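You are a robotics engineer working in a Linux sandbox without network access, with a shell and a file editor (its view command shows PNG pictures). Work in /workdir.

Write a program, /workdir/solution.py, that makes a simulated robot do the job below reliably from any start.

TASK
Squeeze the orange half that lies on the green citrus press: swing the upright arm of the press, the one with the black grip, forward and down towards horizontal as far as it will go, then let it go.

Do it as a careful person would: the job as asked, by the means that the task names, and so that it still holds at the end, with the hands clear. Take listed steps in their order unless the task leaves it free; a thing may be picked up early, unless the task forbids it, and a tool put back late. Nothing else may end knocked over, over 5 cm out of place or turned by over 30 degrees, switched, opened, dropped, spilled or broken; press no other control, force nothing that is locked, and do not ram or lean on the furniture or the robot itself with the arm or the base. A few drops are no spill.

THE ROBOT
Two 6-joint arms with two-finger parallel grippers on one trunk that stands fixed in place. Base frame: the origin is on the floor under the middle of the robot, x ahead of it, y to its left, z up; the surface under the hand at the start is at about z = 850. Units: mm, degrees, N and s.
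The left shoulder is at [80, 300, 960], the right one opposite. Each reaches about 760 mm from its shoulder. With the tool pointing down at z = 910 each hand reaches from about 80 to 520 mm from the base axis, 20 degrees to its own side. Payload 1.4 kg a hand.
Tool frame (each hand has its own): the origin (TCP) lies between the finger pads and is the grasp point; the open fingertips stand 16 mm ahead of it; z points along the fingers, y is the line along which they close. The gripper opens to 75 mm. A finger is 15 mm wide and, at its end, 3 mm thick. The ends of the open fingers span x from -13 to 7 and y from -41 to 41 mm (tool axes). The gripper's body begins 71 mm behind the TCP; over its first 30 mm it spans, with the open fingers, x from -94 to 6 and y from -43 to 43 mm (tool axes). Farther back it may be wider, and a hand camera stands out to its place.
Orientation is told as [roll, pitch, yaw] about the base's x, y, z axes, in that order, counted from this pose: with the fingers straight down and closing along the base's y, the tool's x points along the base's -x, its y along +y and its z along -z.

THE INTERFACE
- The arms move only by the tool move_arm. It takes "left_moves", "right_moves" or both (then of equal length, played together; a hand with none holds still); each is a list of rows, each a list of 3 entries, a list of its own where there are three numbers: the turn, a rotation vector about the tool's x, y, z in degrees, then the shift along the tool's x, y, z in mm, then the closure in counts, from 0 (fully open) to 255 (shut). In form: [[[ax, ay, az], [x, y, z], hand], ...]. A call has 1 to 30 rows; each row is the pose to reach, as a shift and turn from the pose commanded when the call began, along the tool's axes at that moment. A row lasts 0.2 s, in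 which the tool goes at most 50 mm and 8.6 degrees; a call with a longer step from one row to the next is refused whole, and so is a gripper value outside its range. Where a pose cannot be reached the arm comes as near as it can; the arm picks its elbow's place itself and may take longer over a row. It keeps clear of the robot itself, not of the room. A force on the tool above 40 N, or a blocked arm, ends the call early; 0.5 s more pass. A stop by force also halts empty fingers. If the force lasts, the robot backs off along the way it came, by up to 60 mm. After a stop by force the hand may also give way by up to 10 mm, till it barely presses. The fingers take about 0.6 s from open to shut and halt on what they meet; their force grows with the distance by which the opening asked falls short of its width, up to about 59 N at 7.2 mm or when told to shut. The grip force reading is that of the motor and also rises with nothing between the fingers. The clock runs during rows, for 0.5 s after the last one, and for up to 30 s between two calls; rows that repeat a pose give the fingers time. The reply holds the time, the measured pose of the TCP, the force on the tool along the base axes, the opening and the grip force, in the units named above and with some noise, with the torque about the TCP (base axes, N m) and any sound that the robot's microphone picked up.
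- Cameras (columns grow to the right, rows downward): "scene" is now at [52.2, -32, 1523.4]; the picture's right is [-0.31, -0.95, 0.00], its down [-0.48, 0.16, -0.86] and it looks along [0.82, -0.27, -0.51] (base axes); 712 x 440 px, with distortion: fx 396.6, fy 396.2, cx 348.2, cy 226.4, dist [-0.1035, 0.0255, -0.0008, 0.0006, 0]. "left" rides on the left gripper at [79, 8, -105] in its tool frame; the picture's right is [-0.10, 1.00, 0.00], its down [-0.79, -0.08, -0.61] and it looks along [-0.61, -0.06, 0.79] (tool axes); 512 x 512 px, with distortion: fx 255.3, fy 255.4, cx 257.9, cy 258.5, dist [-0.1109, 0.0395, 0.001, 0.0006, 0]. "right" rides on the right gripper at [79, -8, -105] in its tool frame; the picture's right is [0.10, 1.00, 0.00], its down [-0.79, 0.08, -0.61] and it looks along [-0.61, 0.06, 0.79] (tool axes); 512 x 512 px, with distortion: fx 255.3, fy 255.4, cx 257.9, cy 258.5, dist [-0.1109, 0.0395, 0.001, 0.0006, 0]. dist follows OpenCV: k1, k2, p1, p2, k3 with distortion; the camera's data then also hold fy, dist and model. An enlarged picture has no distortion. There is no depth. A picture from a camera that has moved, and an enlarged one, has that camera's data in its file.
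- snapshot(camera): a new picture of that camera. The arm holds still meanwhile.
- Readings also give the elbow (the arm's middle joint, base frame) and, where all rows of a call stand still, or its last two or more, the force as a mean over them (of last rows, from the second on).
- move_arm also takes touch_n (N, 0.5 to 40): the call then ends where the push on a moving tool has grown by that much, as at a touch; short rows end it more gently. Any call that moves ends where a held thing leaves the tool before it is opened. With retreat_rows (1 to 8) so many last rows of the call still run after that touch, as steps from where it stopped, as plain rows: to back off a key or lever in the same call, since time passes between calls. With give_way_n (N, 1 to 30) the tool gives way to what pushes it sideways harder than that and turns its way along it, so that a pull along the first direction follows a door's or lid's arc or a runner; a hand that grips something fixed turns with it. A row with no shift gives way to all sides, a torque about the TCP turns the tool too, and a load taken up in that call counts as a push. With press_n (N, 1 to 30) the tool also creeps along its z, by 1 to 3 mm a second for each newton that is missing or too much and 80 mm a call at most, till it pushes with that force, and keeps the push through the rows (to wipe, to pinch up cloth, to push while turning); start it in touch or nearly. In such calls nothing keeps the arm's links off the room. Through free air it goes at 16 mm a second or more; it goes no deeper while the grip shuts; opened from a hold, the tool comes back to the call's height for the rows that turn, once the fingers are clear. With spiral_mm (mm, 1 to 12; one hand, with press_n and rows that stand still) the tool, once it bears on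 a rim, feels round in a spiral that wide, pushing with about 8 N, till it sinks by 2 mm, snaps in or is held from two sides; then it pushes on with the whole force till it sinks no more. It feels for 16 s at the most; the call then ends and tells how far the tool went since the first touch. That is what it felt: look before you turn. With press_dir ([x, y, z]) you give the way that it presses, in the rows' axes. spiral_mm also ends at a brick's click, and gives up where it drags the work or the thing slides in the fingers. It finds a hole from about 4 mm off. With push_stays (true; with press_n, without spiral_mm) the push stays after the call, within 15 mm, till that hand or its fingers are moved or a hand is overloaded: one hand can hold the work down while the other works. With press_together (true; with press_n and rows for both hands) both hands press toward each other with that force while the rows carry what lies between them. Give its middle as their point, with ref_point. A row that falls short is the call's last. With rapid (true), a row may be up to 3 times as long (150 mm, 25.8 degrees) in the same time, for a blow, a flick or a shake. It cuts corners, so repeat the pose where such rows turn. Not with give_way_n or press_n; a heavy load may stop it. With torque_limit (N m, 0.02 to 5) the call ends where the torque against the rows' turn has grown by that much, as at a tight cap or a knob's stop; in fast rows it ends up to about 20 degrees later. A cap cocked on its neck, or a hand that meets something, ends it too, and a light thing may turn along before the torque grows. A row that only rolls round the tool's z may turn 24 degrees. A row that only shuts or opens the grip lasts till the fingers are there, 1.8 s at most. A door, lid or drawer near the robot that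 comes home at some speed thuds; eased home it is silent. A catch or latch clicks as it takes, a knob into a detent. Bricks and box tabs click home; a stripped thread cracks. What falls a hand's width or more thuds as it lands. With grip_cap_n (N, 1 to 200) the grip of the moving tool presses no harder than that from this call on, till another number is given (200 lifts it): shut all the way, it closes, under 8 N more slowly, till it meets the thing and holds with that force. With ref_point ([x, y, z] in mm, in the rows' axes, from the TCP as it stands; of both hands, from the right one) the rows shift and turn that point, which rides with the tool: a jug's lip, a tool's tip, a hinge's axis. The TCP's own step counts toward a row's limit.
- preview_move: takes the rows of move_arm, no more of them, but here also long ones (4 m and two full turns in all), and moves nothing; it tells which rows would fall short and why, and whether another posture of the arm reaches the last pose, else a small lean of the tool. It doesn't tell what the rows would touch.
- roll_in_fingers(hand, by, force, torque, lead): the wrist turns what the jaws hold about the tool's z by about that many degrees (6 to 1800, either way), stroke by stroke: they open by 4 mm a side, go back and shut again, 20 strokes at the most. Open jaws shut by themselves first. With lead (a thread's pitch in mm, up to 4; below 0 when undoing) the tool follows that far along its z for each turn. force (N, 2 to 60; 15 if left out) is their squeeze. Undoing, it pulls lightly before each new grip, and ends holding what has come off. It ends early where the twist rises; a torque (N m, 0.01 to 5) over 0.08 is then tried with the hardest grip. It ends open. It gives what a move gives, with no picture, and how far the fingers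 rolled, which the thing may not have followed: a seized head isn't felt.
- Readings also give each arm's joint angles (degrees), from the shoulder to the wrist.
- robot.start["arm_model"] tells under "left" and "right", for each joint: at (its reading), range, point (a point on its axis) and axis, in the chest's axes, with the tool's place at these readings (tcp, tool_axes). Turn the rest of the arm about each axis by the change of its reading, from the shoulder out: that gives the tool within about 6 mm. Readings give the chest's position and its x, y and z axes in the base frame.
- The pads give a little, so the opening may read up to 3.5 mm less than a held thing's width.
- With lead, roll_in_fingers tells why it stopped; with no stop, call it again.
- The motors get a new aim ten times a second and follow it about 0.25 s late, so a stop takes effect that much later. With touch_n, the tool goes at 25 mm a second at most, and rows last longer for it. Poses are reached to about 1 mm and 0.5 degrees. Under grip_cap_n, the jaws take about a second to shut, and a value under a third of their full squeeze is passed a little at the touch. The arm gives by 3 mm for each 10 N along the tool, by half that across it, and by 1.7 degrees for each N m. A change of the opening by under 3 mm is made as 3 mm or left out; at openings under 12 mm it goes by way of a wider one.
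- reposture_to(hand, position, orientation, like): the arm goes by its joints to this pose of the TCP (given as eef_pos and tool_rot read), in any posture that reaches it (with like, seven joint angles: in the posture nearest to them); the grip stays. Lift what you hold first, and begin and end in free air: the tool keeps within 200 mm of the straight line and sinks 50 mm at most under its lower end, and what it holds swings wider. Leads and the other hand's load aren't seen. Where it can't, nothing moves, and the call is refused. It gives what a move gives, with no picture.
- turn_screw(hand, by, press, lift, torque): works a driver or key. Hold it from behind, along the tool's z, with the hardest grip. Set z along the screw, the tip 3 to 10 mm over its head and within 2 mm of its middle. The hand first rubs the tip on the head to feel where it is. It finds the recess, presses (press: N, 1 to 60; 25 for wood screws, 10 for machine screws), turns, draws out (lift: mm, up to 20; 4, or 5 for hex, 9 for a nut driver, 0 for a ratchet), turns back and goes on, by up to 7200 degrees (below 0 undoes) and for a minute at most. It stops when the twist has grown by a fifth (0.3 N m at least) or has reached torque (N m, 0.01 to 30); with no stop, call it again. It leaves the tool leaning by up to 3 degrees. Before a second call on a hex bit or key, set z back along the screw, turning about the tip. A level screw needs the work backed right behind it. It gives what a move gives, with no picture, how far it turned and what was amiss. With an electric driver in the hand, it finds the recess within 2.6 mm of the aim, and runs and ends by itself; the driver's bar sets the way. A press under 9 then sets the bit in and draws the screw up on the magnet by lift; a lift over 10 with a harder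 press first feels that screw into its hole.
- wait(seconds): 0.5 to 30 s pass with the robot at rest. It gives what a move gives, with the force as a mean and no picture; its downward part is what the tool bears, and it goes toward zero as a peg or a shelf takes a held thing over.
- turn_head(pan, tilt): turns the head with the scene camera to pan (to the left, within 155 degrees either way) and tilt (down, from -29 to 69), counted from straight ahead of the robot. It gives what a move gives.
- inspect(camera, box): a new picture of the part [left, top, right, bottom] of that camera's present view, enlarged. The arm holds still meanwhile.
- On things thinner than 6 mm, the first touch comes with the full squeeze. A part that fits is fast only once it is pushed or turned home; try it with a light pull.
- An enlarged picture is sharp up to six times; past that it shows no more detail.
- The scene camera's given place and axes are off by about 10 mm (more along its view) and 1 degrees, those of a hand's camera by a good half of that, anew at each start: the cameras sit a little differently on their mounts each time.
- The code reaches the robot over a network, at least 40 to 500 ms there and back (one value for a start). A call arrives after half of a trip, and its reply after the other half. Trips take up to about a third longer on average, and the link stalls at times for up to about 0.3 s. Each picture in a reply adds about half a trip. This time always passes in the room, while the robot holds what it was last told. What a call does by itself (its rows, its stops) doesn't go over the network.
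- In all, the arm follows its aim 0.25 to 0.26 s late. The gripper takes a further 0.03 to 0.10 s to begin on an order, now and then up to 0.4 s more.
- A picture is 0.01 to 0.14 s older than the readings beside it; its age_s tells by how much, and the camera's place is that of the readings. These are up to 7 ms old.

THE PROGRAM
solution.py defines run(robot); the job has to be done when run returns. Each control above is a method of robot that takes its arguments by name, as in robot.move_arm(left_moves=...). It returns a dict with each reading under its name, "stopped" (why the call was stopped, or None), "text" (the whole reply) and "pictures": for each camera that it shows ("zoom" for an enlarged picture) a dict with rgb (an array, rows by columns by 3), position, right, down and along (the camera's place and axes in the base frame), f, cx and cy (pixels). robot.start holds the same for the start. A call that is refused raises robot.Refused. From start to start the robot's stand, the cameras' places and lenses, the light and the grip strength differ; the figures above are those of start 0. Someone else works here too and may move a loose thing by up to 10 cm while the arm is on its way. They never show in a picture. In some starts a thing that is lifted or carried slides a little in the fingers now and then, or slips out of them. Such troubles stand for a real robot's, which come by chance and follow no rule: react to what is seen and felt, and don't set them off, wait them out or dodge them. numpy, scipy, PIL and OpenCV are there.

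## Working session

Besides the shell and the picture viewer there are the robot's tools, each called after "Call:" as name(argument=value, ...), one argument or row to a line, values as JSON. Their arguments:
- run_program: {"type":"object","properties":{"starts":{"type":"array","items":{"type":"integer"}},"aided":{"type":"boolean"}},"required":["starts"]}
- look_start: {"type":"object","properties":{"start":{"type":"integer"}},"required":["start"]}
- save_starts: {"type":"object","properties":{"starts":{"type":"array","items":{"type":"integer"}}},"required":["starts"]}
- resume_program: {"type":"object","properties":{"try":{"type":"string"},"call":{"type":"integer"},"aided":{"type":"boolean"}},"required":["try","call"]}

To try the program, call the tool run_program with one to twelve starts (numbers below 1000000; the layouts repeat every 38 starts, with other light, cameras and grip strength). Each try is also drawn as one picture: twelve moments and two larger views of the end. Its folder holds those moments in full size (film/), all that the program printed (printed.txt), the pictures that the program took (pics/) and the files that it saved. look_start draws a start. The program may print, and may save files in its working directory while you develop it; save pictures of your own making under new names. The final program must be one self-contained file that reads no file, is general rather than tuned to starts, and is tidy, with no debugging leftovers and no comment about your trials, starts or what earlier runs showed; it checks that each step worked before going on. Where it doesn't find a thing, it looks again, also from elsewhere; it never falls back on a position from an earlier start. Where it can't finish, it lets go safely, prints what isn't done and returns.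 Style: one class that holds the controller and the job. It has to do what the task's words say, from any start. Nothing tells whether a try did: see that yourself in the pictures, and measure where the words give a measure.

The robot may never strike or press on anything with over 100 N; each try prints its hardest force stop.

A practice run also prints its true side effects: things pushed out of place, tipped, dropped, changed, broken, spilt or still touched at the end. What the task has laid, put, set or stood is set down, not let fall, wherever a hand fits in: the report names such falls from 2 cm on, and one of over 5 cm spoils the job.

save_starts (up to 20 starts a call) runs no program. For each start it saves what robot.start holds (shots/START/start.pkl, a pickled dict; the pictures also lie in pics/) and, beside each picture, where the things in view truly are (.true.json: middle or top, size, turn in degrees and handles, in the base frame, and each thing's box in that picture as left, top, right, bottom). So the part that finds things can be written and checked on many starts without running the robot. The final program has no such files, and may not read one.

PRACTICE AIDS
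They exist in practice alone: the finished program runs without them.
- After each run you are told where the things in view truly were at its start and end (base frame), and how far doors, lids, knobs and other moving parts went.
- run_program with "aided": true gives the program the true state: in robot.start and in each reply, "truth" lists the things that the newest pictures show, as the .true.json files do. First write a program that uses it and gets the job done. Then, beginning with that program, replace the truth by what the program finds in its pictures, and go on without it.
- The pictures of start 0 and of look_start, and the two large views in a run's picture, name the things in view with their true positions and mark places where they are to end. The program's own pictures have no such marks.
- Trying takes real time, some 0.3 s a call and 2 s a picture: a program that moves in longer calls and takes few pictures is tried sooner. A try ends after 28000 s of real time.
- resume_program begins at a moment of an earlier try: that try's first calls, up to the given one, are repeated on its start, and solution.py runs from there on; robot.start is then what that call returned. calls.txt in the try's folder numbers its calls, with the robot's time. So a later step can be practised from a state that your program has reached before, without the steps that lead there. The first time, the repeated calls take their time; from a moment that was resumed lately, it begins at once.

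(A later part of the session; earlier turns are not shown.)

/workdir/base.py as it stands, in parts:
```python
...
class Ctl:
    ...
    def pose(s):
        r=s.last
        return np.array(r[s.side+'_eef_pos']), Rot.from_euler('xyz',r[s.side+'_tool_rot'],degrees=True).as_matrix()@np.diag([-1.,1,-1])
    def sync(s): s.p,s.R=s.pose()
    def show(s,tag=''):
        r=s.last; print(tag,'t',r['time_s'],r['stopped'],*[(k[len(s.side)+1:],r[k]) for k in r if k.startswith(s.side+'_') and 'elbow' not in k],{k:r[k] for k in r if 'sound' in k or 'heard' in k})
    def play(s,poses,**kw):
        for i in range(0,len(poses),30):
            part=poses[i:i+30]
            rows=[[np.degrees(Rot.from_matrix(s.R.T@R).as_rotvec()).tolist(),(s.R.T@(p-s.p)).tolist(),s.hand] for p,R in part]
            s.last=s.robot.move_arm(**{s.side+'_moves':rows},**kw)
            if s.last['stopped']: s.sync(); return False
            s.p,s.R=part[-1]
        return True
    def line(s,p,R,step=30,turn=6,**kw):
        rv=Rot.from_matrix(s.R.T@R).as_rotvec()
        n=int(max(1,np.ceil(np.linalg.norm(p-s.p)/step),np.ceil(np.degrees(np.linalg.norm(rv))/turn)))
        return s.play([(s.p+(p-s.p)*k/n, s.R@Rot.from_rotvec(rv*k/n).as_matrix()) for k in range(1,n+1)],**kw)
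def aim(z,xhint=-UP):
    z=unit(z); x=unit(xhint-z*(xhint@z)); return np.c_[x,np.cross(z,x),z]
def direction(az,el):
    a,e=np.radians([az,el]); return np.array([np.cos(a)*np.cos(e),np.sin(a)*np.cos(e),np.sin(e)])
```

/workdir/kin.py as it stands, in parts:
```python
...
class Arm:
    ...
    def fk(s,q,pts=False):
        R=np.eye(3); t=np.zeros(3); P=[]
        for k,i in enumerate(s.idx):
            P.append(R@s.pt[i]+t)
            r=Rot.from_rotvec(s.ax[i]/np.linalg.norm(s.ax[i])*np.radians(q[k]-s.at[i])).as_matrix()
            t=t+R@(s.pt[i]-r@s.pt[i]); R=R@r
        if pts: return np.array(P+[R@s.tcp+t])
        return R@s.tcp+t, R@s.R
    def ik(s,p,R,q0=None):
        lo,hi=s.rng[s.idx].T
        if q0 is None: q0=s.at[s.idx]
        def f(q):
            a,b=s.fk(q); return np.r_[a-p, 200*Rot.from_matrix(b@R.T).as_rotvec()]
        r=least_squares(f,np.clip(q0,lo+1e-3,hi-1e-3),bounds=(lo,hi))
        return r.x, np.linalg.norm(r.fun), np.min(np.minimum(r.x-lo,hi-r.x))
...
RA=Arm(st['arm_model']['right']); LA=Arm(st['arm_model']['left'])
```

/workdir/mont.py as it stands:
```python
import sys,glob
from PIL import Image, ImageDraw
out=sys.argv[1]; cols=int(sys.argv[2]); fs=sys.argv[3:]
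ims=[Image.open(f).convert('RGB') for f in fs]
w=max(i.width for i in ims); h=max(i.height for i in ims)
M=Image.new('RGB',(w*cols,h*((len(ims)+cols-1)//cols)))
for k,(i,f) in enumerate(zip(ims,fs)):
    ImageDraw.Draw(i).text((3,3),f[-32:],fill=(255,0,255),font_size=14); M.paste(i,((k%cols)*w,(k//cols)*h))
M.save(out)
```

View /workdir/v.png

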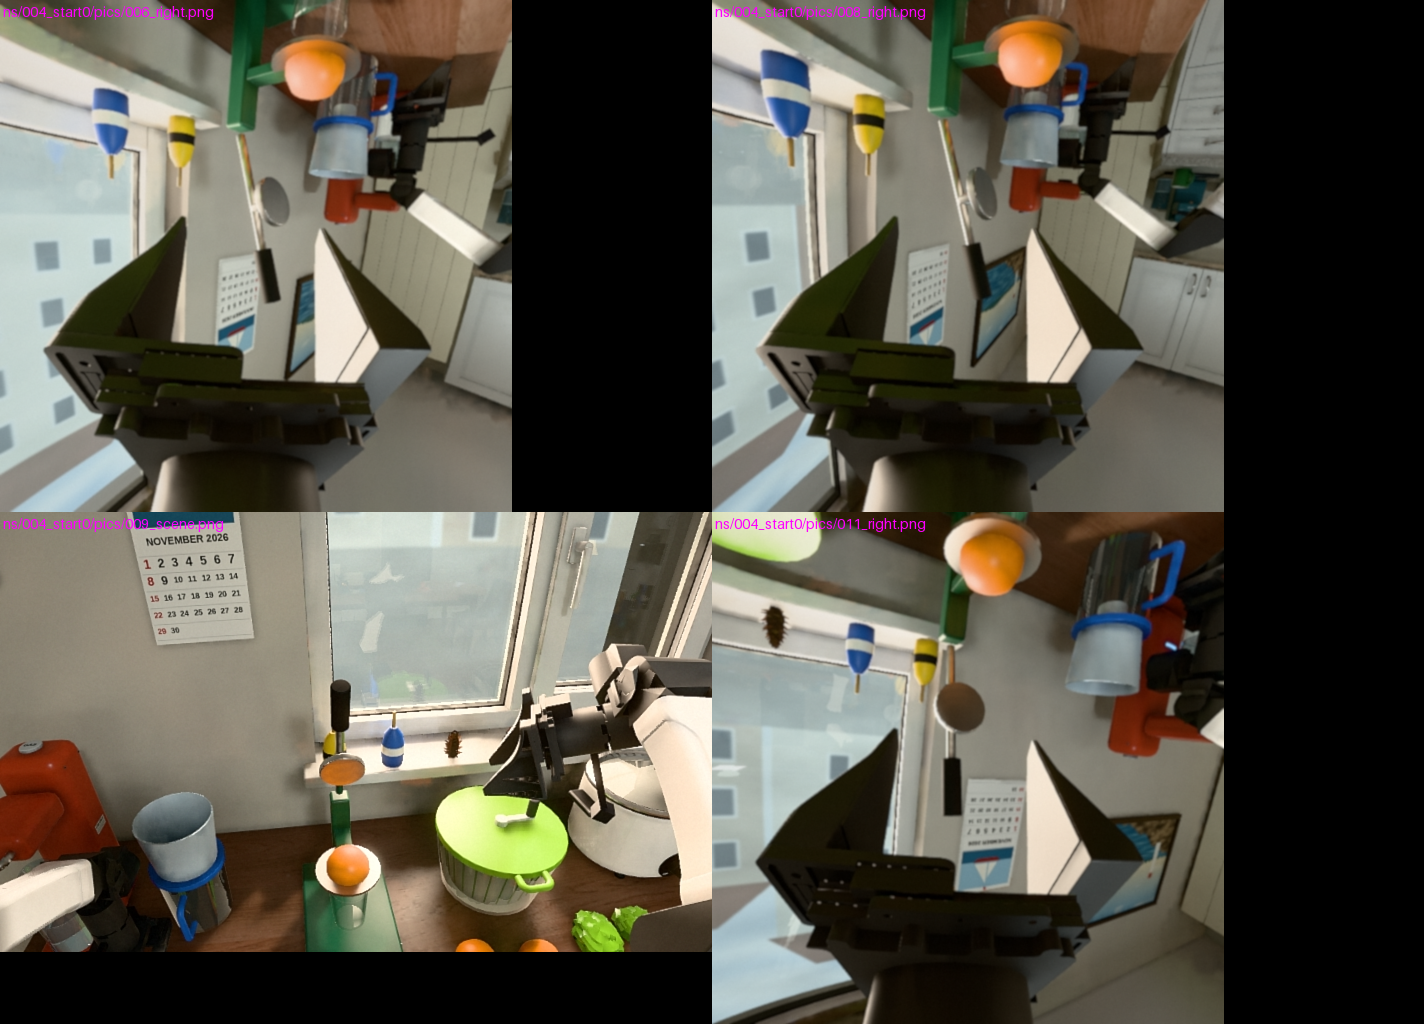

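```bash
cd /workdir; cat > cam.py <<'E'
import json,numpy as np,cv2
from PIL import Image
def load(f):
    d=json.load(open(f.replace('.png','.json'))); d={k:(np.array(v) if isinstance(v,list) else v) for k,v in d.items()}
    d['rgb']=np.array(Image.open(f).convert('RGB')); return d
def K(p): return np.array([[p['f'],0,p['cx']],[0,p.get('fy',p['f']),p['cy']],[0,0,1.]])
def ray(p,uv):
    n=cv2.undistortPoints(np.array(uv,float).reshape(-1,1,2),K(p),np.array(p.get('dist',np.zeros(5)),float)).reshape(-1,2)
    d=n[:,:1]*p['right']+n[:,1:]*p['down']+p['along']; return d/np.linalg.norm(d,axis=1,keepdims=True)
def proj(p,X):
    c=(np.asarray(X,float).reshape(-1,3)-p['position'])@np.c_[p['right'],p['down'],p['along']]
    return cv2.projectPoints(c,np.zeros(3),np.zeros(3),K(p),np.array(p.get('dist',np.zeros(5)),float))[0].reshape(-1,2)
E
python3 - <<'E'
from cam import *
ims=[]
for n in ('006','008'):
    p=load(f'runs/004_start0/pics/{n}_right.png')
    xs=np.arange(420,700,.5); zs=np.arange(1400,960,-.5)
    X,Z=np.meshgrid(xs,zs); uv=proj(p,np.c_[X.ravel(),np.full(X.size,-65),Z.ravel()]).reshape(*X.shape,2).astype(np.float32)
    im=cv2.remap(p['rgb'],uv[...,0],uv[...,1],cv2.INTER_CUBIC)
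    P=lambda x,z:(int((x-420)*2),int((1400-z)*2))
    for r in range(0,320,50):
        a=np.radians(19); cv2.circle(im,P(630-r*np.sin(a),1074+r*np.cos(a)),3,(255,0,0),-1)
    ims.append(im)
Image.fromarray(np.hstack(ims)).save('v.png')
E
```

```text
(no output)
```

View /workdir/v.png

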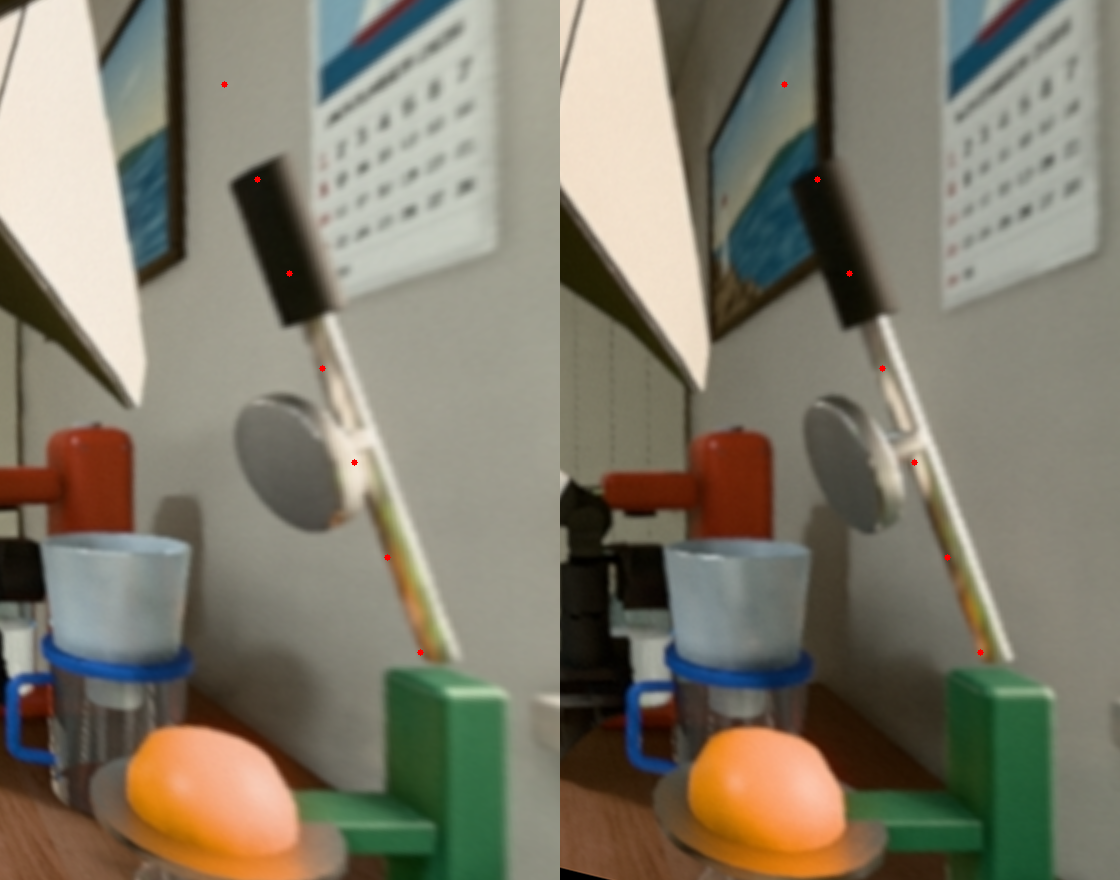

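```bash
cd /workdir; cat > opt2.py <<'E'
from kin import *
import sys
np.set_printoptions(precision=0,suppress=True,linewidth=200)
def frame(th):
    a=np.radians(20+th); u=np.array([-np.sin(a),0,np.cos(a)]); t=np.array([-np.cos(a),0,-np.sin(a)]); return u,t,np.array([0,1,0.])
for piv in ([630,-65,1074],[680,-65,1074],[680,-35,1074],[630,-15,1074]):
 for th in (0,35,74):
  print('piv',piv,'th',th)
  AZ=(50,60,70,80,90,100)
  print('    '+' '.join('%6d'%a for a in AZ))
  for el in (-10,0,10,20,30):
    row=[]
    for az in AZ:
            u,t,w=frame(th); p=np.array(piv)+225*u
            h=-np.cos(np.radians(az))*t+np.sin(np.radians(az))*w
            z=np.cos(np.radians(el))*h-np.sin(np.radians(el))*u
            y=np.cross(u,z); y/=np.linalg.norm(y); x=np.cross(y,z)
            q,e,m=RA.ik(p+5*z,np.c_[x,y,z],[20,50,80,-30,90,0])
            row.append('   .%2d'%m if e<1 else ' (%3d)'%e)
    print('%3d '%el+' '.join(row), q)
E
python3 opt2.py
```

```text
piv [630, -65, 1074] th 0
        50     60     70     80     90    100
-10    .49    .39    .28    .17  (  1)  ( 27) [  9.  56.  14. -37.   5.  37.]
  0    .53    .40    .28    .17  (  8)  ( 22) [  8.  53.  14. -11.   2.  14.]
 10    .56    .44    .31  ( 12)  ( 32)  ( 49) [ 8. 51. 14.  2.  2.  2.]
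 20    .40  (  1)  ( 15)  ( 32)  ( 51)  ( 72) [ 11.  42.  14.  54.  20. -45.]
 30  ( 13)  ( 23)  ( 36)  ( 51)  ( 68)  ( 87) [ 14.  39.  14.  65.  32. -56.]
piv [630, -65, 1074] th 35
        50     60     70     80     90    100
-10  ( 24)  ( 15)  (  8)  (  3)  (  2)  ( 13) [  11.   23.   59.   73.    2. -118.]
  0    . 3    .11    .22    .18    . 9    . 8 [  12.   17.   63.   63.   10. -108.]
 10    .23    .34    .36    .27    .21    .19 [ 14.   9.  73.  49.  22. -95.]
 20    .42    .52    .46    .39    .33    .28 [ 17.   5.  76.  45.  34. -90.]
 30    .53    .58    .58    .52    .44    .31 [ 22.   3.  76.  45.  48. -86.]
piv [630, -65, 1074] th 74
        50     60     70     80     90    100
-10  (120)  ( 89)  ( 57)  ( 26)    . 0  ( 27) [  14.    4.  129.  -16.    9. -118.]
  0  (108)  ( 78)  ( 47)  ( 15)    .11  (  9) [  15.   -1.  132.  -15.   19. -118.]
 10  ( 94)  ( 66)  ( 36)  (  6)    .24    . 5 [  18.   -6.  138.  -23.   30. -112.]
 20  ( 79)  ( 54)  ( 27)    . 0    .25    .12 [  22.   -9.  144.  -33.   44. -106.]
 30  ( 64)  ( 41)  ( 18)    . 5    .22    .15 [  28.  -11.  148.  -39.   59. -103.]
piv [680, -65, 1074] th 0
        50     60     70     80     90    100
-10    .50    .38    .27  (  4)  ( 27)  ( 52) [  8.  58.  14. -28.   9.  25.]
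  0    .51    .39    .25  ( 14)  ( 32)  ( 51) [  7.  55.  14. -12.   6.  11.]
 10    .42    .11  ( 16)  ( 33)  ( 51)  ( 67) [ 7. 54. 14. -1.  5.  1.]
 20  (  9)  ( 21)  ( 35)  ( 52)  ( 70)  ( 90) [  9.  47.  14.  37.  18. -34.]
 30  ( 32)  ( 42)  ( 55)  ( 70)  ( 87)  (105) [ 12.  43.  14.  54.  31. -51.]
piv [680, -65, 1074] th 35
        50     60     70     80     90    100
-10  ( 24)  ( 15)  (  8)  (  4)  (  4)  ( 17) [  10.   40.   31.   84.    2. -118.]
  0    . 3    .11    .21    .16    . 8    . 2 [  10.   38.   30.   83.    9. -115.]
 10    .22    .32    .34    .25    .19    .18 [ 12.  23.  54.  57.  20. -98.]
 20    .40    .52    .43    .36    .31    .25 [ 15.  17.  60.  50.  32. -92.]
 30    .57    .62    .55    .48    .42    .29 [ 19.  14.  62.  49.  45. -89.]
piv [680, -65, 1074] th 74
        50     60     70     80     90    100
-10  (120)  ( 89)  ( 58)  ( 27)  (  4)  ( 30) [  12.   14.  118.  -15.    7. -118.]
  0  (108)  ( 77)  ( 46)  ( 14)    . 9  ( 11) [  13.    9.  121.  -15.   17. -118.]
 10  ( 93)  ( 65)  ( 35)  (  4)    .22    . 4 [  15.    5.  127.  -21.   27. -114.]
 20  ( 78)  ( 52)  ( 25)    . 2    .25    .11 [  19.    2.  134.  -33.   40. -107.]
 30  ( 62)  ( 39)  ( 15)    . 7    .26    .14 [  23.   -0.  138.  -40.   54. -103.]
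piv [680, -35, 1074] th 0
        50     60     70     80     90    100
-10    .53    .41    .30  (  7)  ( 29)  ( 52) [ 11.  58.  14. -25.  11.  22.]
  0    .55    .42  (  1)  ( 18)  ( 36)  ( 55) [10. 55. 14. -9.  9.  7.]
 10    .36  (  4)  ( 19)  ( 36)  ( 54)  ( 71) [11. 53. 14.  9. 10. -9.]
 20  ( 13)  ( 25)  ( 38)  ( 54)  ( 72)  ( 91) [ 13.  48.  14.  36.  21. -34.]
 30  ( 36)  ( 46)  ( 58)  ( 72)  ( 89)  (107) [ 15.  44.  14.  51.  33. -48.]
piv [680, -35, 1074] th 35
        50     60     70     80     90    100
-10  ( 18)  (  7)    . 0    . 6    . 5  (  6) [  13.   49.   14.   88.    2. -115.]
  0    . 6    .15    .26    .20    .12    . 9 [ 14.  30.  47.  57.  12. -98.]
 10    .24    .35    .38    .29    .23    .21 [ 16.  23.  56.  48.  23. -91.]
 20    .41    .53    .48    .40    .35    .30 [ 19.  19.  59.  46.  36. -88.]
 30    .58    .67    .59    .53    .45    .32 [ 23.  16.  60.  46.  49. -85.]
piv [680, -35, 1074] th 74
        50     60     70     80     90    100
-10  (114)  ( 83)  ( 51)  ( 20)    . 2  ( 23) [  16.   15.  114.  -13.   11. -118.]
  0  (102)  ( 71)  ( 40)  (  8)    .14  (  5) [  17.   11.  118.  -13.   21. -118.]
 10  ( 89)  ( 60)  ( 30)    . 0    .25    . 7 [  20.    7.  126.  -25.   32. -111.]
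 20  ( 74)  ( 48)  ( 21)    . 5    .25    .12 [  24.    4.  132.  -34.   45. -105.]
 30  ( 59)  ( 36)  ( 12)    . 9    .25    .15 [  28.    3.  136.  -41.   59. -102.]
piv [630, -15, 1074] th 0
        50     60     70     80     90    100
-10    .52    .45    .33    .22    .11  ( 24) [ 14.  56.  14. -27.   9.  26.]
  0    .59    .47    .34    .23  ( 14)  ( 30) [13. 53. 14. -2.  7.  5.]
 10    .56    .45    .11  ( 17)  ( 35)  ( 54) [ 14.  48.  14.  29.  13. -22.]
 20    .26  (  7)  ( 20)  ( 36)  ( 54)  ( 74) [ 17.  43.  14.  49.  25. -41.]
 30  ( 20)  ( 29)  ( 41)  ( 55)  ( 71)  ( 89) [ 19.  41.  14.  59.  36. -51.]
piv [630, -15, 1074] th 35
        50     60     70     80     90    100
-10  ( 16)  (  4)    . 4    .14    . 8    . 2 [ 17.  19.  70.  37.   4. -89.]
  0    . 7    .17    .29    .25    .17    .13 [ 19.  14.  73.  35.  16. -86.]
 10    .25    .37    .44    .35    .28    .25 [ 22.  10.  74.  37.  28. -84.]
 20    .42    .54    .55    .47    .41    .35 [ 25.   8.  74.  38.  41. -83.]
 30    .58    .63    .66    .58    .48    .36 [ 29.   7.  73.  41.  54. -81.]
piv [630, -15, 1074] th 74
        50     60     70     80     90    100
-10  (110)  ( 79)  ( 47)  ( 15)    . 7  ( 15) [  21.    7.  123.  -12.   16. -118.]
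  0  (100)  ( 69)  ( 38)  (  6)    .20    . 2 [  23.    2.  127.  -16.   25. -116.]
 10  ( 88)  ( 59)  ( 29)    . 0    .25    .10 [  27.   -1.  135.  -29.   38. -107.]
 20  ( 75)  ( 48)  ( 21)    . 5    .25    .14 [  31.   -3.  140.  -36.   53. -103.]
 30  ( 61)  ( 38)  ( 13)    . 8    .25    .16 [  37.   -4.  143.  -41.   68. -101.]
```

```bash
cd /workdir; python3 - <<'E'
s=open('base.py').read()
s=s.replace("""            s.p,s.R=part[-1]
""","""            s.p,s.R=part[-1]
            if 'short' in s.last['text']: print('SHORT',s.last['text']); s.sync(); return False
""")
s+='''
def hold(piv,th,r=225,side=1,deep=5):
    a=np.radians(20+th); u=np.array([-np.sin(a),0,np.cos(a)]); t=np.array([-np.cos(a),0,-np.sin(a)]); w=np.array([0,side,0.])
    az=np.radians(np.interp(th,[0,35,70],[60,72,90])); el=np.radians(np.interp(th,[0,35,70],[-3,12,20]))
    h=-np.cos(az)*t+np.sin(az)*w; z=np.cos(el)*h-np.sin(el)*u
    return piv+r*u+deep*z, aim(z,-u), u,t
'''
open('base.py','w').write(s)
E
cat base.py > solution.py; cat >> solution.py <<'E'
def run(robot):
    c=Ctl(robot,'right')
    L=[t for t in robot.start['truth'] if t['name']=='citrus press lever'][0]; piv=np.array(L['pivot'])
    robot.turn_head(pan=-7,tilt=38)
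    c.line(c.p+[0,0,100],c.R); c.show('up')
    c.line(np.array([380,-300,1150.]),aim(direction(0,-30))); c.show('fw')
    p,R,u,t=hold(piv,0)
    c.line(p-90*R[:,2],R); c.show('pre')
    robot.snapshot(camera='right')
    c.line(p,R,step=15); c.show('at')
    robot.snapshot(camera='right')
    c.hand=255
    c.play([(p,R)]*6,grip_cap_n=20); c.show('shut')
    robot.snapshot(camera='right')
    for th in list(range(5,56,5))+list(range(56,78,2)):
        p,R,u,t=hold(piv,th)
        ok=c.line(p,R,step=10)
        c.show(f'th{th}')
        c.last=robot.wait(seconds=0.5)
        F=np.array(c.last['right_force'])
        lv=[x['now'] for x in c.last['truth'] if x['name']=='citrus press lever']
        print('   Ft',round(F@t,1),'Fu',round(F@u,1),'Fy',F[1],lv, np.round(c.pose()[0]-p,1))
        if th in (30,55,66): robot.snapshot(camera='right'); robot.snapshot(camera='scene')
        if not ok or -F@t>32: break
    print(c.last['text'])
    robot.snapshot(camera='right'); robot.snapshot(camera='scene')
    c.hand=0
    c.play([(c.p,c.R)]*5); c.show('open'); print(c.last['text'])
    robot.snapshot(camera='right'); r=robot.snapshot(camera='scene')
    print([x['now'] for x in r['truth'] if x['name']=='citrus press lever'])
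E
```

```text
(no output)
```

Call:
run_program(
  starts=[0],
  aided=true,
)

```text
start 0: the program ran to its end; ended at 67 s after 64 calls; force stops 0; side effects: juicer lever is still touched; picture: runs/005_start0/film.png
truly, at the start (base frame, mm): citrus press lever middle [566.0, -65.0, 1215.0], turned to -0.0 degrees (shut 0.0, open 71.0); orange half middle [400.0, -270.0, 868.0], turned 180.0 degrees; orange half middle [380.0, -380.0, 868.0], turned 180.0 degrees; filter carafe middle [558.0, 220.0, 915.0], turned 180.0 degrees; soda carafe middle [520.0, 440.0, 960.0], turned -180.0 degrees; lettuce leaf middle [400.0, -500.0, 867.0], turned 180.0 degrees; water filter funnel middle [580.0, 220.0, 1015.0], turned 180.0 degrees; top sideboard drawer middle [486.0, -300.0, 667.0], slid to 0.0 (shut 0.0, open 368.0); spinner basket middle [580.0, -370.0, 900.0], turned to 0.0 degrees (shut 0.0, open 360.0); salad spinner middle [591.0, -370.0, 917.0], turned -90.0 degrees; spinner lid middle [577.0, -370.0, 989.0], turned to -0.0 degrees (shut 0.0, open 100.0); soda maker middle [570.0, 440.0, 1030.0], turned -90.0 degrees; juice glass middle [513.0, -65.0, 908.0], turned -180.0 degrees; salad spinner crank middle [580.0, -407.0, 1016.0], turned to 0.0 degrees (shut 0.0, open 360.0); orange half middle [513.0, -65.0, 1018.0], turned -180.0 degrees; citrus press middle [543.0, -65.0, 957.0], turned -90.0 degrees
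truly, at the end (base frame, mm): citrus press lever middle [481.0, -63.0, 1113.0], turned to 51.0 degrees (shut 0.0, open 71.0); orange half middle [513.0, -64.0, 1018.0], turned 180.0 degrees; filter carafe middle [558.0, 220.0, 915.0], turned 180.0 degrees; soda carafe middle [520.0, 440.0, 960.0], turned -180.0 degrees; water filter funnel middle [580.0, 220.0, 1015.0], turned 180.0 degrees; juice glass middle [513.0, -64.0, 908.0], turned 180.0 degrees; citrus press middle [543.0, -64.0, 957.0], turned -90.0 degrees; soda maker middle [570.0, 440.0, 1030.0], turned -90.0 degrees; orange half middle [400.0, -270.0, 868.0], turned 180.0 degrees; soda maker head middle [527.0, 440.0, 1135.0], slid to 0.4 (shut 0.0, open 50.0); spinner lid middle [577.0, -370.0, 989.0], turned to -0.0 degrees (shut 0.0, open 100.0); toy lobster buoy middle [776.0, -70.0, 1092.0], turned -104.0 degrees; salad spinner crank middle [580.0, -407.0, 1016.0], turned to 0.0 degrees (shut 0.0, open 360.0); toy lobster buoy middle [778.0, -198.0, 1092.0], turned -83.0 degrees; spinner basket middle [580.0, -370.0, 900.0], turned to 0.0 degrees (shut 0.0, open 360.0); orange half middle [380.0, -380.0, 868.0], turned 180.0 degrees
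truly, parts that move: citrus press lever turns from 0 (shut) to 71 (open) degrees: -0 at the start, -0 to 64.4 on the way, 51 at the end; top sideboard drawer slides from 0 (shut) to 368 (open) mm: 0 at the start, 0 to 0 on the way, 0 at the end; spinner basket turns from 0 (shut) to 360 (open) degrees: 0 at the start, 0 to 0 on the way, 0 at the end; spinner lid turns from 0 (shut) to 100 (open) degrees: -0 at the start, -0 to -0 on the way, -0 at the end; salad spinner crank turns from 0 (shut) to 360 (open) degrees: 0 at the start, 0 to 0 on the way, 0 at the end; left sideboard door turns from 0 (shut) to 108 (open) degrees: 0 at the start, 0 to 0 on the way, 0 at the end; soda maker head slides from 0 (shut) to 50 (open) mm: 0.4 at the start, 0.4 to 0.4 on the way, 0.4 at the end; soda maker gas button slides from 0 (shut) to 3 (open) mm: -0 at the start, -0 to -0 on the way, -0 at the end
tool_rot', [-97.8, 6.0, 158.0]) ('force', [-8.3, -12.5, 8.5]) ('moment', [0.23, 1.32, 0.45]) ('grip_width', 35.9) ('finger_force', 23.6) ('joint angles', [20.2, -4.7, 0.0, 148.2, -65.1, 42.0, -87.3]) {}
   Ft -9.1 Fu 5.2 Fy -11.1 [62.4] [  1.3 -10.8  45. ]
th76 t 63.0 None ('eef_pos', [408.2, -70.6, 1095.4]) ('tool_rot', [-98.6, 8.8, 158.1]) ('force', [-6.8, -9.5, 9.1]) ('moment', [0.01, 1.32, 0.47]) ('grip_width', 36.5) ('finger_force', 20.4) ('joint angles', [20.2, -1.4, 0.0, 149.4, -70.8, 41.5, -89.3]) {}
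   Ft -9.4 Fu 5.5 Fy -9.0 [64.4] [  0.3 -10.4  44.7]
time_s: 64.1
left_eef_pos: [397.1, 301.5, 875.0]
left_tool_rot: [-0.4, -0.2, 0.1]
left_force: [-0.2, 0.5, -0.4]
left_mean force: [-0.19, -0.16, -0.22]
left_moment: [-0.01, 0.0, -0.03]
left_grip_width: 75.0
left_finger_force: 0.0
left_joint angles: [-0.4, 27.3, 0.0, 94.8, 57.7, 89.6, -0.3]
left_elbow: [201.1, 301.1, 1195.0]
right_eef_pos: [408.2, -70.7, 1095.4]
right_tool_rot: [-98.6, 8.8, 158.1]
right_force: [-6.5, -9.0, 8.8]
right_mean force: [-6.51, -9.89, 9.45]
right_moment: [-0.02, 1.27, 0.37]
right_grip_width: 36.5
right_finger_force: 20.5
right_joint angles: [20.2, -1.4, 0.0, 149.4, -70.8, 41.5, -89.3]
right_elbow: [73.0, -295.0, 1224.0]
chest position: [-0.2, -0.3, 959.9]
chest axes: [[1.0, 0.0, 0.0003], [0.0, 1.0, 0.0003], [-0.0003, -0.0003, 1.0]]
head pan, tilt: [-7.1, 38.1]
open t 66.5 None ('eef_pos', [421.4, -81.7, 1123.4]) ('tool_rot', [-103.4, 14.7, 150.7]) ('force', [2.9, -2.5, 9.0]) ('mean force', [1.02, -4.97, 9.82]) ('moment', [0.22, 0.3, 0.03]) ('grip_width', 75.0) ('finger_force', 2.4) ('joint angles', [20.2, -1.1, 0.0, 147.7, -74.3, 47.5, -93.0]) {}
time_s: 66.5
left_eef_pos: [397.1, 301.5, 875.0]
left_tool_rot: [-0.4, -0.2, 0.1]
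left_force: [-0.7, 0.1, -0.2]
left_mean force: [-0.03, 0.03, 0.18]
left_moment: [-0.03, 0.04, 0.02]
left_grip_width: 75.0
left_finger_force: 0.1
left_joint angles: [-0.4, 27.3, 0.0, 94.8, 57.7, 89.6, -0.3]
left_elbow: [201.1, 301.1, 1195.0]
right_eef_pos: [421.4, -81.7, 1123.4]
right_tool_rot: [-103.4, 14.7, 150.7]
right_force: [2.9, -2.5, 9.0]
right_mean force: [1.02, -4.97, 9.82]
right_moment: [0.22, 0.3, 0.03]
right_grip_width: 75.0
right_finger_force: 2.4
right_joint angles: [20.2, -1.1, 0.0, 147.7, -74.3, 47.5, -93.0]
right_elbow: [74.0, -294.9, 1224.0]
right joints allow a turn about the tool's z of: [210.0, -20.0]
chest position: [-0.0, 0.0, 959.9]
chest axes: [[1.0, 0.0, 0.0], [0.0, 1.0, 0.0], [0.0, 0.0, 1.0]]
head pan, tilt: [-7.1, 38.1]
[51.0]
```

```bash
cd /workdir; head -70 runs/005_start0/printed.txt | sed "s/[(']//g; s/)//g; s/tool_rot, [^]]*\]//; s/eef_pos,//; s/joint angles/q/; s/grip_width/w/; s/finger_force/ff/"; python3 mont.py v.png 3 $(ls runs/005_start0/pics/*.png | grep -v 000_)
```

```text
up t 2.6 None  [305.2, -299.2, 979.8]  force, [-0.2, 0.8, -2.6] moment, [0.0, -0.05, 0.05] w, 75.0 ff, 0.1 q, [0.4, 4.1, 0.0, 100.5, 75.9, 90.2, -0.2] {}
fw t 5.3 None  [378.8, -299.1, 1149.7]  force, [0.6, 0.2, 1.9] moment, [-0.03, 0.1, 0.07] w, 75.0 ff, 0.0 q, [0.0, -25.3, 0.0, 103.1, 42.6, 89.7, 0.0] {}
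pre t 8.7 None  [514.4, -141.9, 1265.7]  force, [-4.6, -1.3, -2.5] moment, [0.02, -0.01, -0.04] w, 75.0 ff, 0.0 q, [2.2, 4.8, 0.0, 94.6, -32.5, 32.8, 2.4] {}
at t 10.9 None  [552.5, -61.1, 1289.3]  force, [-6.1, -2.0, -4.3] moment, [0.03, -0.06, 0.06] w, 75.0 ff, 0.1 q, [13.0, 16.9, 0.0, 74.3, -21.0, 42.0, -2.8] {}
shut t 16.0 None  [554.8, -61.6, 1289.2]  force, [-3.0, -1.1, 0.3] mean force, [-3.62, -1.2, -1.64] moment, [0.03, -0.12, -0.07] w, 27.5 ff, 17.5 q, [13.0, 17.2, 0.0, 73.7, -20.4, 42.3, -3.1] {}
th5 t 17.1 None  [544.8, -62.0, 1285.6]  force, [9.5, 2.5, 5.8] moment, [0.11, 0.51, 0.21] w, 27.5 ff, 17.9 q, [13.4, 14.3, 0.0, 79.2, -23.7, 42.7, -5.9] {}
   Ft -9.3 Fu 1.8 Fy 2.4 [2.6] [ 7.9 -1.4  6.5]
th10 t 19.2 None  [529.1, -63.2, 1278.1]  force, [9.6, 4.2, 7.2] moment, [0.24, 0.57, 0.09] w, 27.5 ff, 18.4 q, [14.0, 10.1, 0.0, 86.5, -26.8, 42.9, -10.2] {}
   Ft -10.5 Fu 0.5 Fy 3.2 [7.0] [ 9.5 -2.2  8.1]
th15 t 21.3 None  [513.6, -64.7, 1269.4]  force, [8.7, 3.7, 5.6] moment, [0.4, 0.42, 0.08] w, 27.9 ff, 20.7 q, [14.3, 6.5, 0.0, 92.5, -28.9, 42.1, -14.8] {}
   Ft -9.2 Fu -0.8 Fy 3.3 [11.4] [10.8 -4.  10.1]
th20 t 23.4 None  [496.9, -64.9, 1258.1]  force, [10.1, 3.6, 6.0] moment, [0.47, 0.58, 0.06] w, 28.2 ff, 21.3 q, [14.9, 2.7, 0.0, 98.6, -30.0, 41.3, -20.8] {}
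   Ft -9.0 Fu -0.8 Fy 2.7 [16.3] [ 9.8 -4.5 10.8]
th25 t 25.4 None  [482.3, -64.9, 1246.5]  force, [7.8, 2.9, 5.3] moment, [0.38, 0.56, 0.08] w, 28.4 ff, 24.1 q, [15.7, -0.6, 0.0, 104.5, -31.7, 41.2, -26.5] {}
   Ft -9.1 Fu -1.8 Fy 3.5 [20.9] [ 9.6 -4.5 12.5]
th30 t 28.0 None  [468.9, -65.5, 1233.7]  force, [8.2, 3.2, 5.4] moment, [0.23, 0.63, 0.06] w, 28.6 ff, 18.5 q, [16.4, -3.7, 0.0, 110.1, -32.9, 41.2, -32.6] {}
   Ft -9.7 Fu -3.1 Fy 2.6 [25.5] [ 9.5 -5.1 14.4]
th35 t 30.4 None  [457.9, -66.5, 1221.7]  force, [8.6, 2.8, 6.3] moment, [0.27, 0.7, 0.1] w, 29.5 ff, 22.4 q, [17.0, -6.2, 0.0, 115.2, -34.6, 41.4, -38.5] {}
   Ft -9.4 Fu -3.9 Fy 2.1 [29.6] [10.5 -6.2 17.9]
th40 t 32.9 None  [446.5, -67.4, 1206.6]  force, [5.4, 1.4, 5.3] moment, [0.35, 0.73, 0.15] w, 29.9 ff, 18.4 q, [17.6, -8.5, 0.0, 120.4, -36.3, 41.0, -45.4] {}
   Ft -6.7 Fu -3.0 Fy 1.2 [34.3] [ 9.7 -7.1 19.5]
th45 t 35.0 None  [437.8, -68.4, 1193.1]  force, [5.3, 1.7, 7.0] moment, [0.38, 0.87, 0.09] w, 30.6 ff, 22.4 q, [18.0, -10.1, 0.0, 124.7, -37.6, 40.5, -52.1] {}
   Ft -9.7 Fu -3.5 Fy 1.9 [38.3] [10.1 -8.1 23.6]
th50 t 37.6 None  [429.9, -69.3, 1178.4]  force, [6.2, 0.7, 7.6] moment, [0.38, 0.89, 0.21] w, 31.5 ff, 19.8 q, [18.4, -11.3, 0.0, 129.0, -39.4, 40.3, -58.9] {}
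   Ft -8.2 Fu -3.3 Fy -0.2 [42.5] [ 9.8 -9.  27.1]
th55 t 40.2 None  [422.8, -70.1, 1162.6]  force, [5.3, -1.0, 6.8] moment, [0.26, 0.96, 0.38] w, 32.6 ff, 18.6 q, [18.8, -11.9, 0.0, 133.7, -42.7, 40.5, -65.9] {}
   Ft -7.7 Fu -3.8 Fy -1.0 [46.9] [ 8.6 -9.8 30.1]
th56 t 42.3 None  [422.1, -70.5, 1160.3]  force, [4.5, -2.1, 5.5] moment, [0.36, 0.9, 0.28] w, 33.0 ff, 20.8 q, [18.9, -11.9, 0.0, 134.3, -43.0, 40.5, -67.6] {}
   Ft -6.5 Fu -3.2 Fy -1.0 [47.5] [  8.9 -10.2  31.6]
th58 t 44.2 None  [420.6, -70.5, 1155.5]  force, [2.1, -1.8, 9.4] moment, [0.28, 1.09, 0.3] w, 33.2 ff, 22.4 q, [19.1, -11.9, 0.0, 135.6, -44.0, 40.6, -69.8] {}
   Ft -8.0 Fu -0.3 Fy -2.4 [48.7] [  9.1 -10.1  34.6]
th60 t 46.1 None  [418.0, -70.8, 1149.1]  force, [2.8, -1.1, 7.8] moment, [0.33, 0.94, 0.36] w, 33.4 ff, 24.6 q, [19.2, -11.9, 0.0, 137.3, -45.4, 40.7, -72.3] {}
   Ft -8.0 Fu -1.1 Fy -2.6 [50.5] [  8.  -10.5  35.9]
th62 t 48.5 None  [416.1, -71.4, 1142.7]  force, [2.9, -3.8, 8.1] moment, [0.29, 1.04, 0.43] w, 33.9 ff, 19.9 q, [19.4, -11.8, 0.0, 138.9, -46.6, 41.0, -75.3] {}
   Ft -7.9 Fu -1.8 Fy -4.9 [52.2] [  7.3 -11.1  37.3]
th64 t 50.4 None  [414.7, -71.4, 1136.9]  force, [-0.3, -5.5, 8.4] moment, [0.25, 1.15, 0.38] w, 34.3 ff, 22.2 q, [19.5, -11.2, 0.0, 140.5, -48.8, 41.1, -77.5] {}
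   Ft -8.6 Fu 1.3 Fy -6.8 [53.7] [  6.9 -11.1  39.3]
th66 t 52.2 None  [413.2, -71.5, 1131.7]  force, [0.8, -5.8, 9.8] moment, [0.27, 1.18, 0.5] w, 34.5 ff, 24.5 q, [19.7, -10.9, 0.0, 141.8, -50.3, 41.5, -79.6] {}
   Ft -9.5 Fu 1.6 Fy -6.0 [55.1] [  6.  -11.2  41.9]
th68 t 54.9 None  [412.3, -71.8, 1125.0]  force, [-1.9, -7.7, 9.1] moment, [0.18, 1.2, 0.48] w, 35.2 ff, 20.2 q, [19.8, -10.1, 0.0, 143.3, -52.5, 41.6, -82.7] {}
   Ft -8.6 Fu 2.9 Fy -8.7 [56.8] [  5.5 -11.5  43.1]
th70 t 56.8 None  [411.3, -72.3, 1120.8]  force, [-1.3, -8.3, 11.0] moment, [0.3, 1.22, 0.79] w, 35.9 ff, 23.3 q, [19.9, -9.3, 0.0, 144.5, -54.7, 42.0, -84.6] {}
   Ft -9.0 Fu 2.4 Fy -8.3 [57.9] [  4.7 -12.   46.8]
th72 t 58.6 None  [409.8, -71.9, 1111.8]  force, [-5.1, -12.0, 9.4] moment, [0.06, 1.32, 0.47] w, 35.9 ff, 23.5 q, [20.2, -7.1, 0.0, 146.7, -60.3, 42.2, -85.9] {}
   Ft -9.2 Fu 4.5 Fy -11.6 [60.2] [  3.  -11.5  45.6]
th74 t 60.6 None  [408.6, -71.2, 1103.7]  force, [-8.3, -12.5, 8.5] moment, [0.23, 1.32, 0.45] w, 35.9 ff, 23.6 q, [20.2, -4.7, 0.0, 148.2, -65.1, 42.0, -87.3] {}
   Ft -9.1 Fu 5.2 Fy -11.1 [62.4] [  1.3 -10.8  45. ]
th76 t 63.0 None  [408.2, -70.6, 1095.4]  force, [-6.8, -9.5, 9.1] moment, [0.01, 1.32, 0.47] w, 36.5 ff, 20.4 q, [20.2, -1.4, 0.0, 149.4, -70.8, 41.5, -89.3] {}
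   Ft -9.4 Fu 5.5 Fy -9.0 [64.4] [  0.3 -10.4  44.7]
time_s: 64.1
left_eef_pos: [397.1, 301.5, 875.0]
left_tool_rot: [-0.4, -0.2, 0.1]
left_force: [-0.2, 0.5, -0.4]
left_mean force: [-0.19, -0.16, -0.22]
left_moment: [-0.01, 0.0, -0.03]
left_w: 75.0
left_ff: 0.0
left_q: [-0.4, 27.3, 0.0, 94.8, 57.7, 89.6, -0.3]
left_elbow: [201.1, 301.1, 1195.0]
right_eef_pos: [408.2, -70.7, 1095.4]
right_tool_rot: [-98.6, 8.8, 158.1]
right_force: [-6.5, -9.0, 8.8]
right_mean force: [-6.51, -9.89, 9.45]
right_moment: [-0.02, 1.27, 0.37]
right_w: 36.5
right_ff: 20.5
right_q: [20.2, -1.4, 0.0, 149.4, -70.8, 41.5, -89.3]
right_elbow: [73.0, -295.0, 1224.0]
chest position: [-0.2, -0.3, 959.9]
chest axes: [[1.0, 0.0, 0.0003], [0.0, 1.0, 0.0003], [-0.0003, -0.0003, 1.0]]
```

View /workdir/runs/005_start0/film.png

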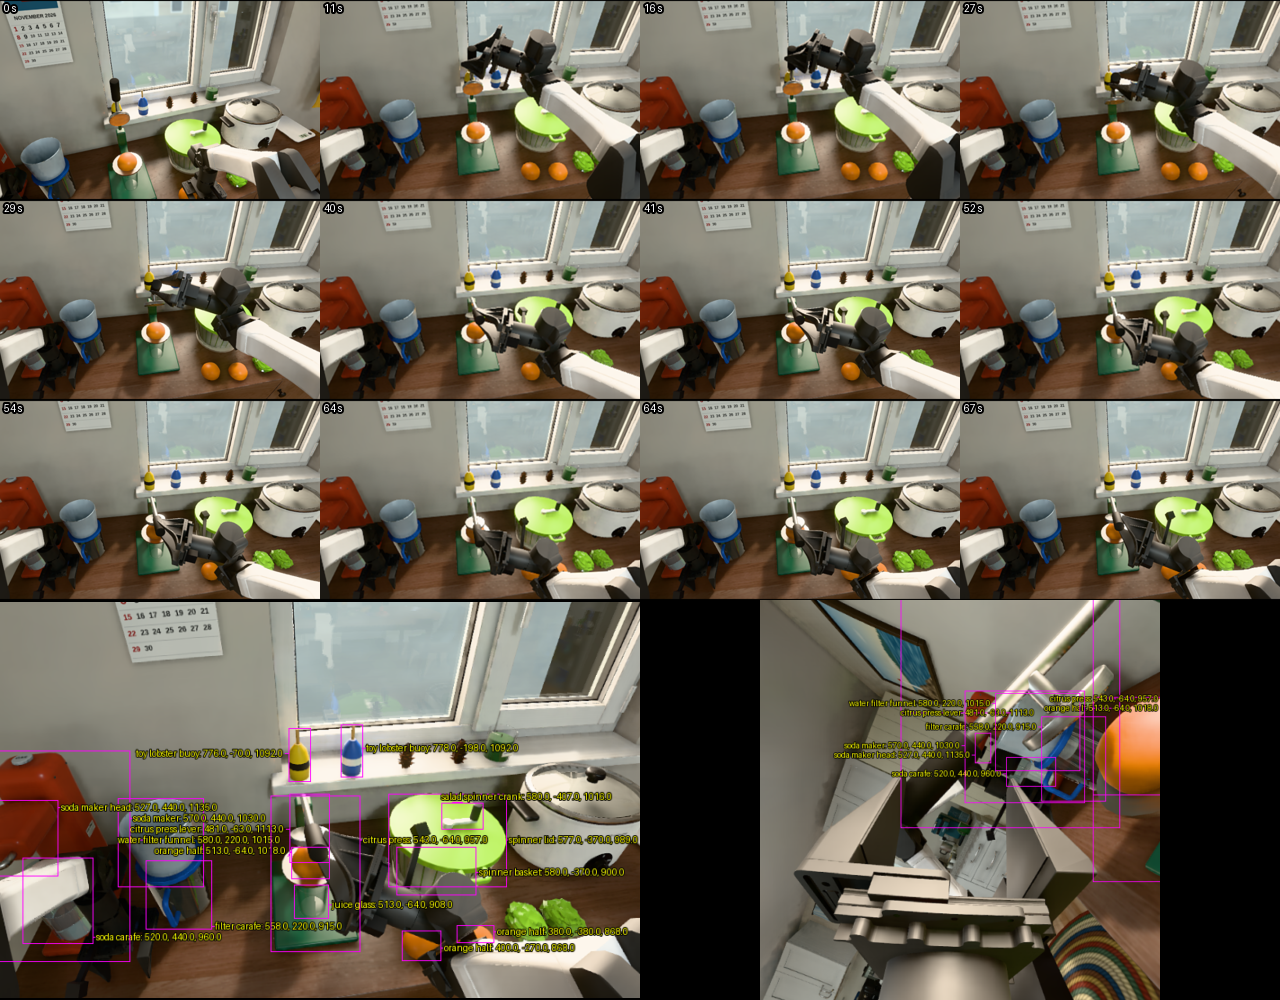

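```bash
cd /workdir; cat > dev.py <<'E'
from kin import *
from base import *
import re,sys,ast
np.set_printoptions(precision=1,suppress=True,linewidth=200)
piv=np.array([630,-65,1074.])
for l in open('runs/005_start0/printed.txt'):
    m=re.match(r'th(\d+) ',l)
    if not m: continue
    th=int(m[1]); g=lambda k: np.array(ast.literal_eval(re.search(r"\('"+k+r"', (\[.*?\])\)",l)[1]))
    q=g('joint angles')[[0,1,3,4,5,6]]; p,R,u,t=hold(piv,th)
    qc,e,_=RA.ik(p,R,q); pf,Rf=RA.fk(q)
    Rm=Rot.from_euler('xyz',g('tool_rot'),degrees=True).as_matrix()@np.diag([-1.,1,-1])
    print(th,'dq',q-qc,'dp',g('eef_pos')-p,'fk-meas',pf-g('eef_pos'),'drot',np.degrees(Rot.from_matrix(Rm@R.T).as_rotvec()),g('force'),g('moment'))
E
python3 dev.py
```

```text
5 dq [ 0.   1.2 -1.9 -0.3  2.   1.7] dp [ 7.8 -1.4  6.6] fk-meas [ 0.3  0.1 -0.4] drot [ 1.6  0.6 -1.5] [9.5 2.5 5.8] [0.1 0.5 0.2]
10 dq [ 0.2  0.9 -1.2 -1.1  3.5  2.3] dp [ 9.6 -2.7  8.2] fk-meas [ 0.1  0.3 -0.9] drot [ 2.4  0.8 -2.6] [9.6 4.2 7.2] [0.2 0.6 0.1]
15 dq [-0.1  1.  -1.6 -1.4  3.7  3. ] dp [10.8 -4.2 10.1] fk-meas [ 0.4  0.  -0.3] drot [ 2.8  1.  -2.9] [8.7 3.7 5.6] [0.4 0.4 0.1]
20 dq [-0.1  0.7 -1.5 -1.1  3.5  2.7] dp [ 9.7 -4.5 10.9] fk-meas [ 0.3 -0.1 -0. ] drot [ 2.5  0.9 -2.9] [10.1  3.6  6. ] [0.5 0.6 0.1]
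25 dq [-0.   0.7 -1.4 -1.7  3.6  3.1] dp [ 9.6 -4.5 12.6] fk-meas [ 0.2  0.2 -0.2] drot [ 2.8  0.7 -3. ] [7.8 2.9 5.3] [0.4 0.6 0.1]
30 dq [-0.2  0.6 -1.5 -2.   3.4  3.3] dp [ 9.5 -5.1 14.4] fk-meas [ 0.1  0.1 -0.4] drot [ 2.9  0.5 -3. ] [8.2 3.2 5.4] [0.2 0.6 0.1]
35 dq [-0.5  0.8 -1.9 -2.6  3.   3.9] dp [10.5 -6.2 18. ] fk-meas [ 0.3 -0.2 -0.6] drot [ 3.2  0.1 -2.8] [8.6 2.8 6.3] [0.3 0.7 0.1]
40 dq [-0.4  0.2 -1.6 -2.6  3.4  3.4] dp [ 9.7 -7.1 19.5] fk-meas [-0.1  0.1  0.1] drot [ 3.1 -0.4 -3.2] [5.4 1.4 5.3] [0.3 0.7 0.1]
45 dq [-0.5 -0.  -2.  -2.3  3.2  3.5] dp [10.1 -8.1 23.6] fk-meas [-0.4  0.3 -0.3] drot [ 3.1 -0.7 -3.4] [5.3 1.7 7. ] [0.4 0.9 0.1]
50 dq [-0.7 -0.4 -2.2 -2.4  3.   3.7] dp [ 9.8 -9.  27.1] fk-meas [-0.3  0.3 -0.1] drot [ 3.3 -1.1 -3.3] [6.2 0.7 7.6] [0.4 0.9 0.2]
55 dq [-0.9 -0.7 -1.7 -3.7  2.7  3.8] dp [ 8.6 -9.8 30.1] fk-meas [ 0.1 -0.3 -0. ] drot [ 3.6 -2.1 -3.1] [ 5.3 -1.   6.8] [0.3 1.  0.4]
56 dq [-1.  -0.8 -1.9 -3.6  2.5  3.5] dp [  8.9 -10.2  31.6] fk-meas [-0.   0.3 -0.1] drot [ 3.6 -2.5 -3.2] [ 4.5 -2.1  5.5] [0.4 0.9 0.3]
58 dq [-1.  -0.9 -2.2 -3.5  2.3  4.1] dp [  9.1 -10.2  34.5] fk-meas [-0.4  0.4 -0.2] drot [ 3.8 -2.4 -3.1] [ 2.1 -1.8  9.4] [0.3 1.1 0.3]
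60 dq [-1.2 -1.2 -2.1 -3.8  2.   4.4] dp [  8.  -10.5  35.9] fk-meas [-0.1  0.   0. ] drot [ 4.1 -2.5 -2.8] [ 2.8 -1.1  7.8] [0.3 0.9 0.4]
62 dq [-1.2 -1.6 -2.  -3.7  1.8  4.1] dp [  7.3 -11.1  37.3] fk-meas [-0.1  0.3  0.1] drot [ 4.  -2.9 -2.7] [ 2.9 -3.8  8.1] [0.3 1.  0.4]
64 dq [-1.4 -1.6 -1.9 -4.5  1.4  4.6] dp [  6.9 -11.1  39.3] fk-meas [-0.   0.  -0.7] drot [ 4.5 -3.2 -2.4] [-0.3 -5.5  8.4] [0.2 1.1 0.4]
66 dq [-1.4 -2.1 -2.  -4.4  1.2  5.2] dp [  6.  -11.2  41.9] fk-meas [ 0.1 -0.1 -0.2] drot [ 4.8 -3.  -2.2] [ 0.8 -5.8  9.8] [0.3 1.2 0.5]
68 dq [-1.6 -2.2 -1.8 -4.8  0.7  4.7] dp [  5.5 -11.5  43.1] fk-meas [-0.3 -0.   0.3] drot [ 4.8 -3.7 -2. ] [-1.9 -7.7  9.1] [0.2 1.2 0.5]
70 dq [-1.7 -2.6 -1.9 -5.   0.4  5.4] dp [  4.6 -12.   46.8] fk-meas [ 0.3 -0.1 -0.2] drot [ 5.3 -3.8 -1.8] [-1.3 -8.3 11. ] [0.3 1.2 0.8]
72 dq [-1.4 -2.7 -1.3 -5.7  0.6  5.2] dp [  3.  -11.6  45.6] fk-meas [-0.3  0.4 -0.3] drot [ 5.4 -4.1 -1.8] [ -5.1 -12.    9.4] [0.1 1.3 0.5]
74 dq [-1.3 -3.  -1.1 -5.4  0.5  4.9] dp [  1.3 -10.9  45.3] fk-meas [ 0.2 -0.1 -0.3] drot [ 5.2 -4.4 -1.4] [ -8.3 -12.5   8.5] [0.2 1.3 0.5]
76 dq [-1.3 -2.7 -1.  -6.   0.1  4. ] dp [  0.3 -10.3  44.7] fk-meas [ 0.   0.4 -0.1] drot [ 4.9 -5.3 -1. ] [-6.8 -9.5  9.1] [0.  1.3 0.5]
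```

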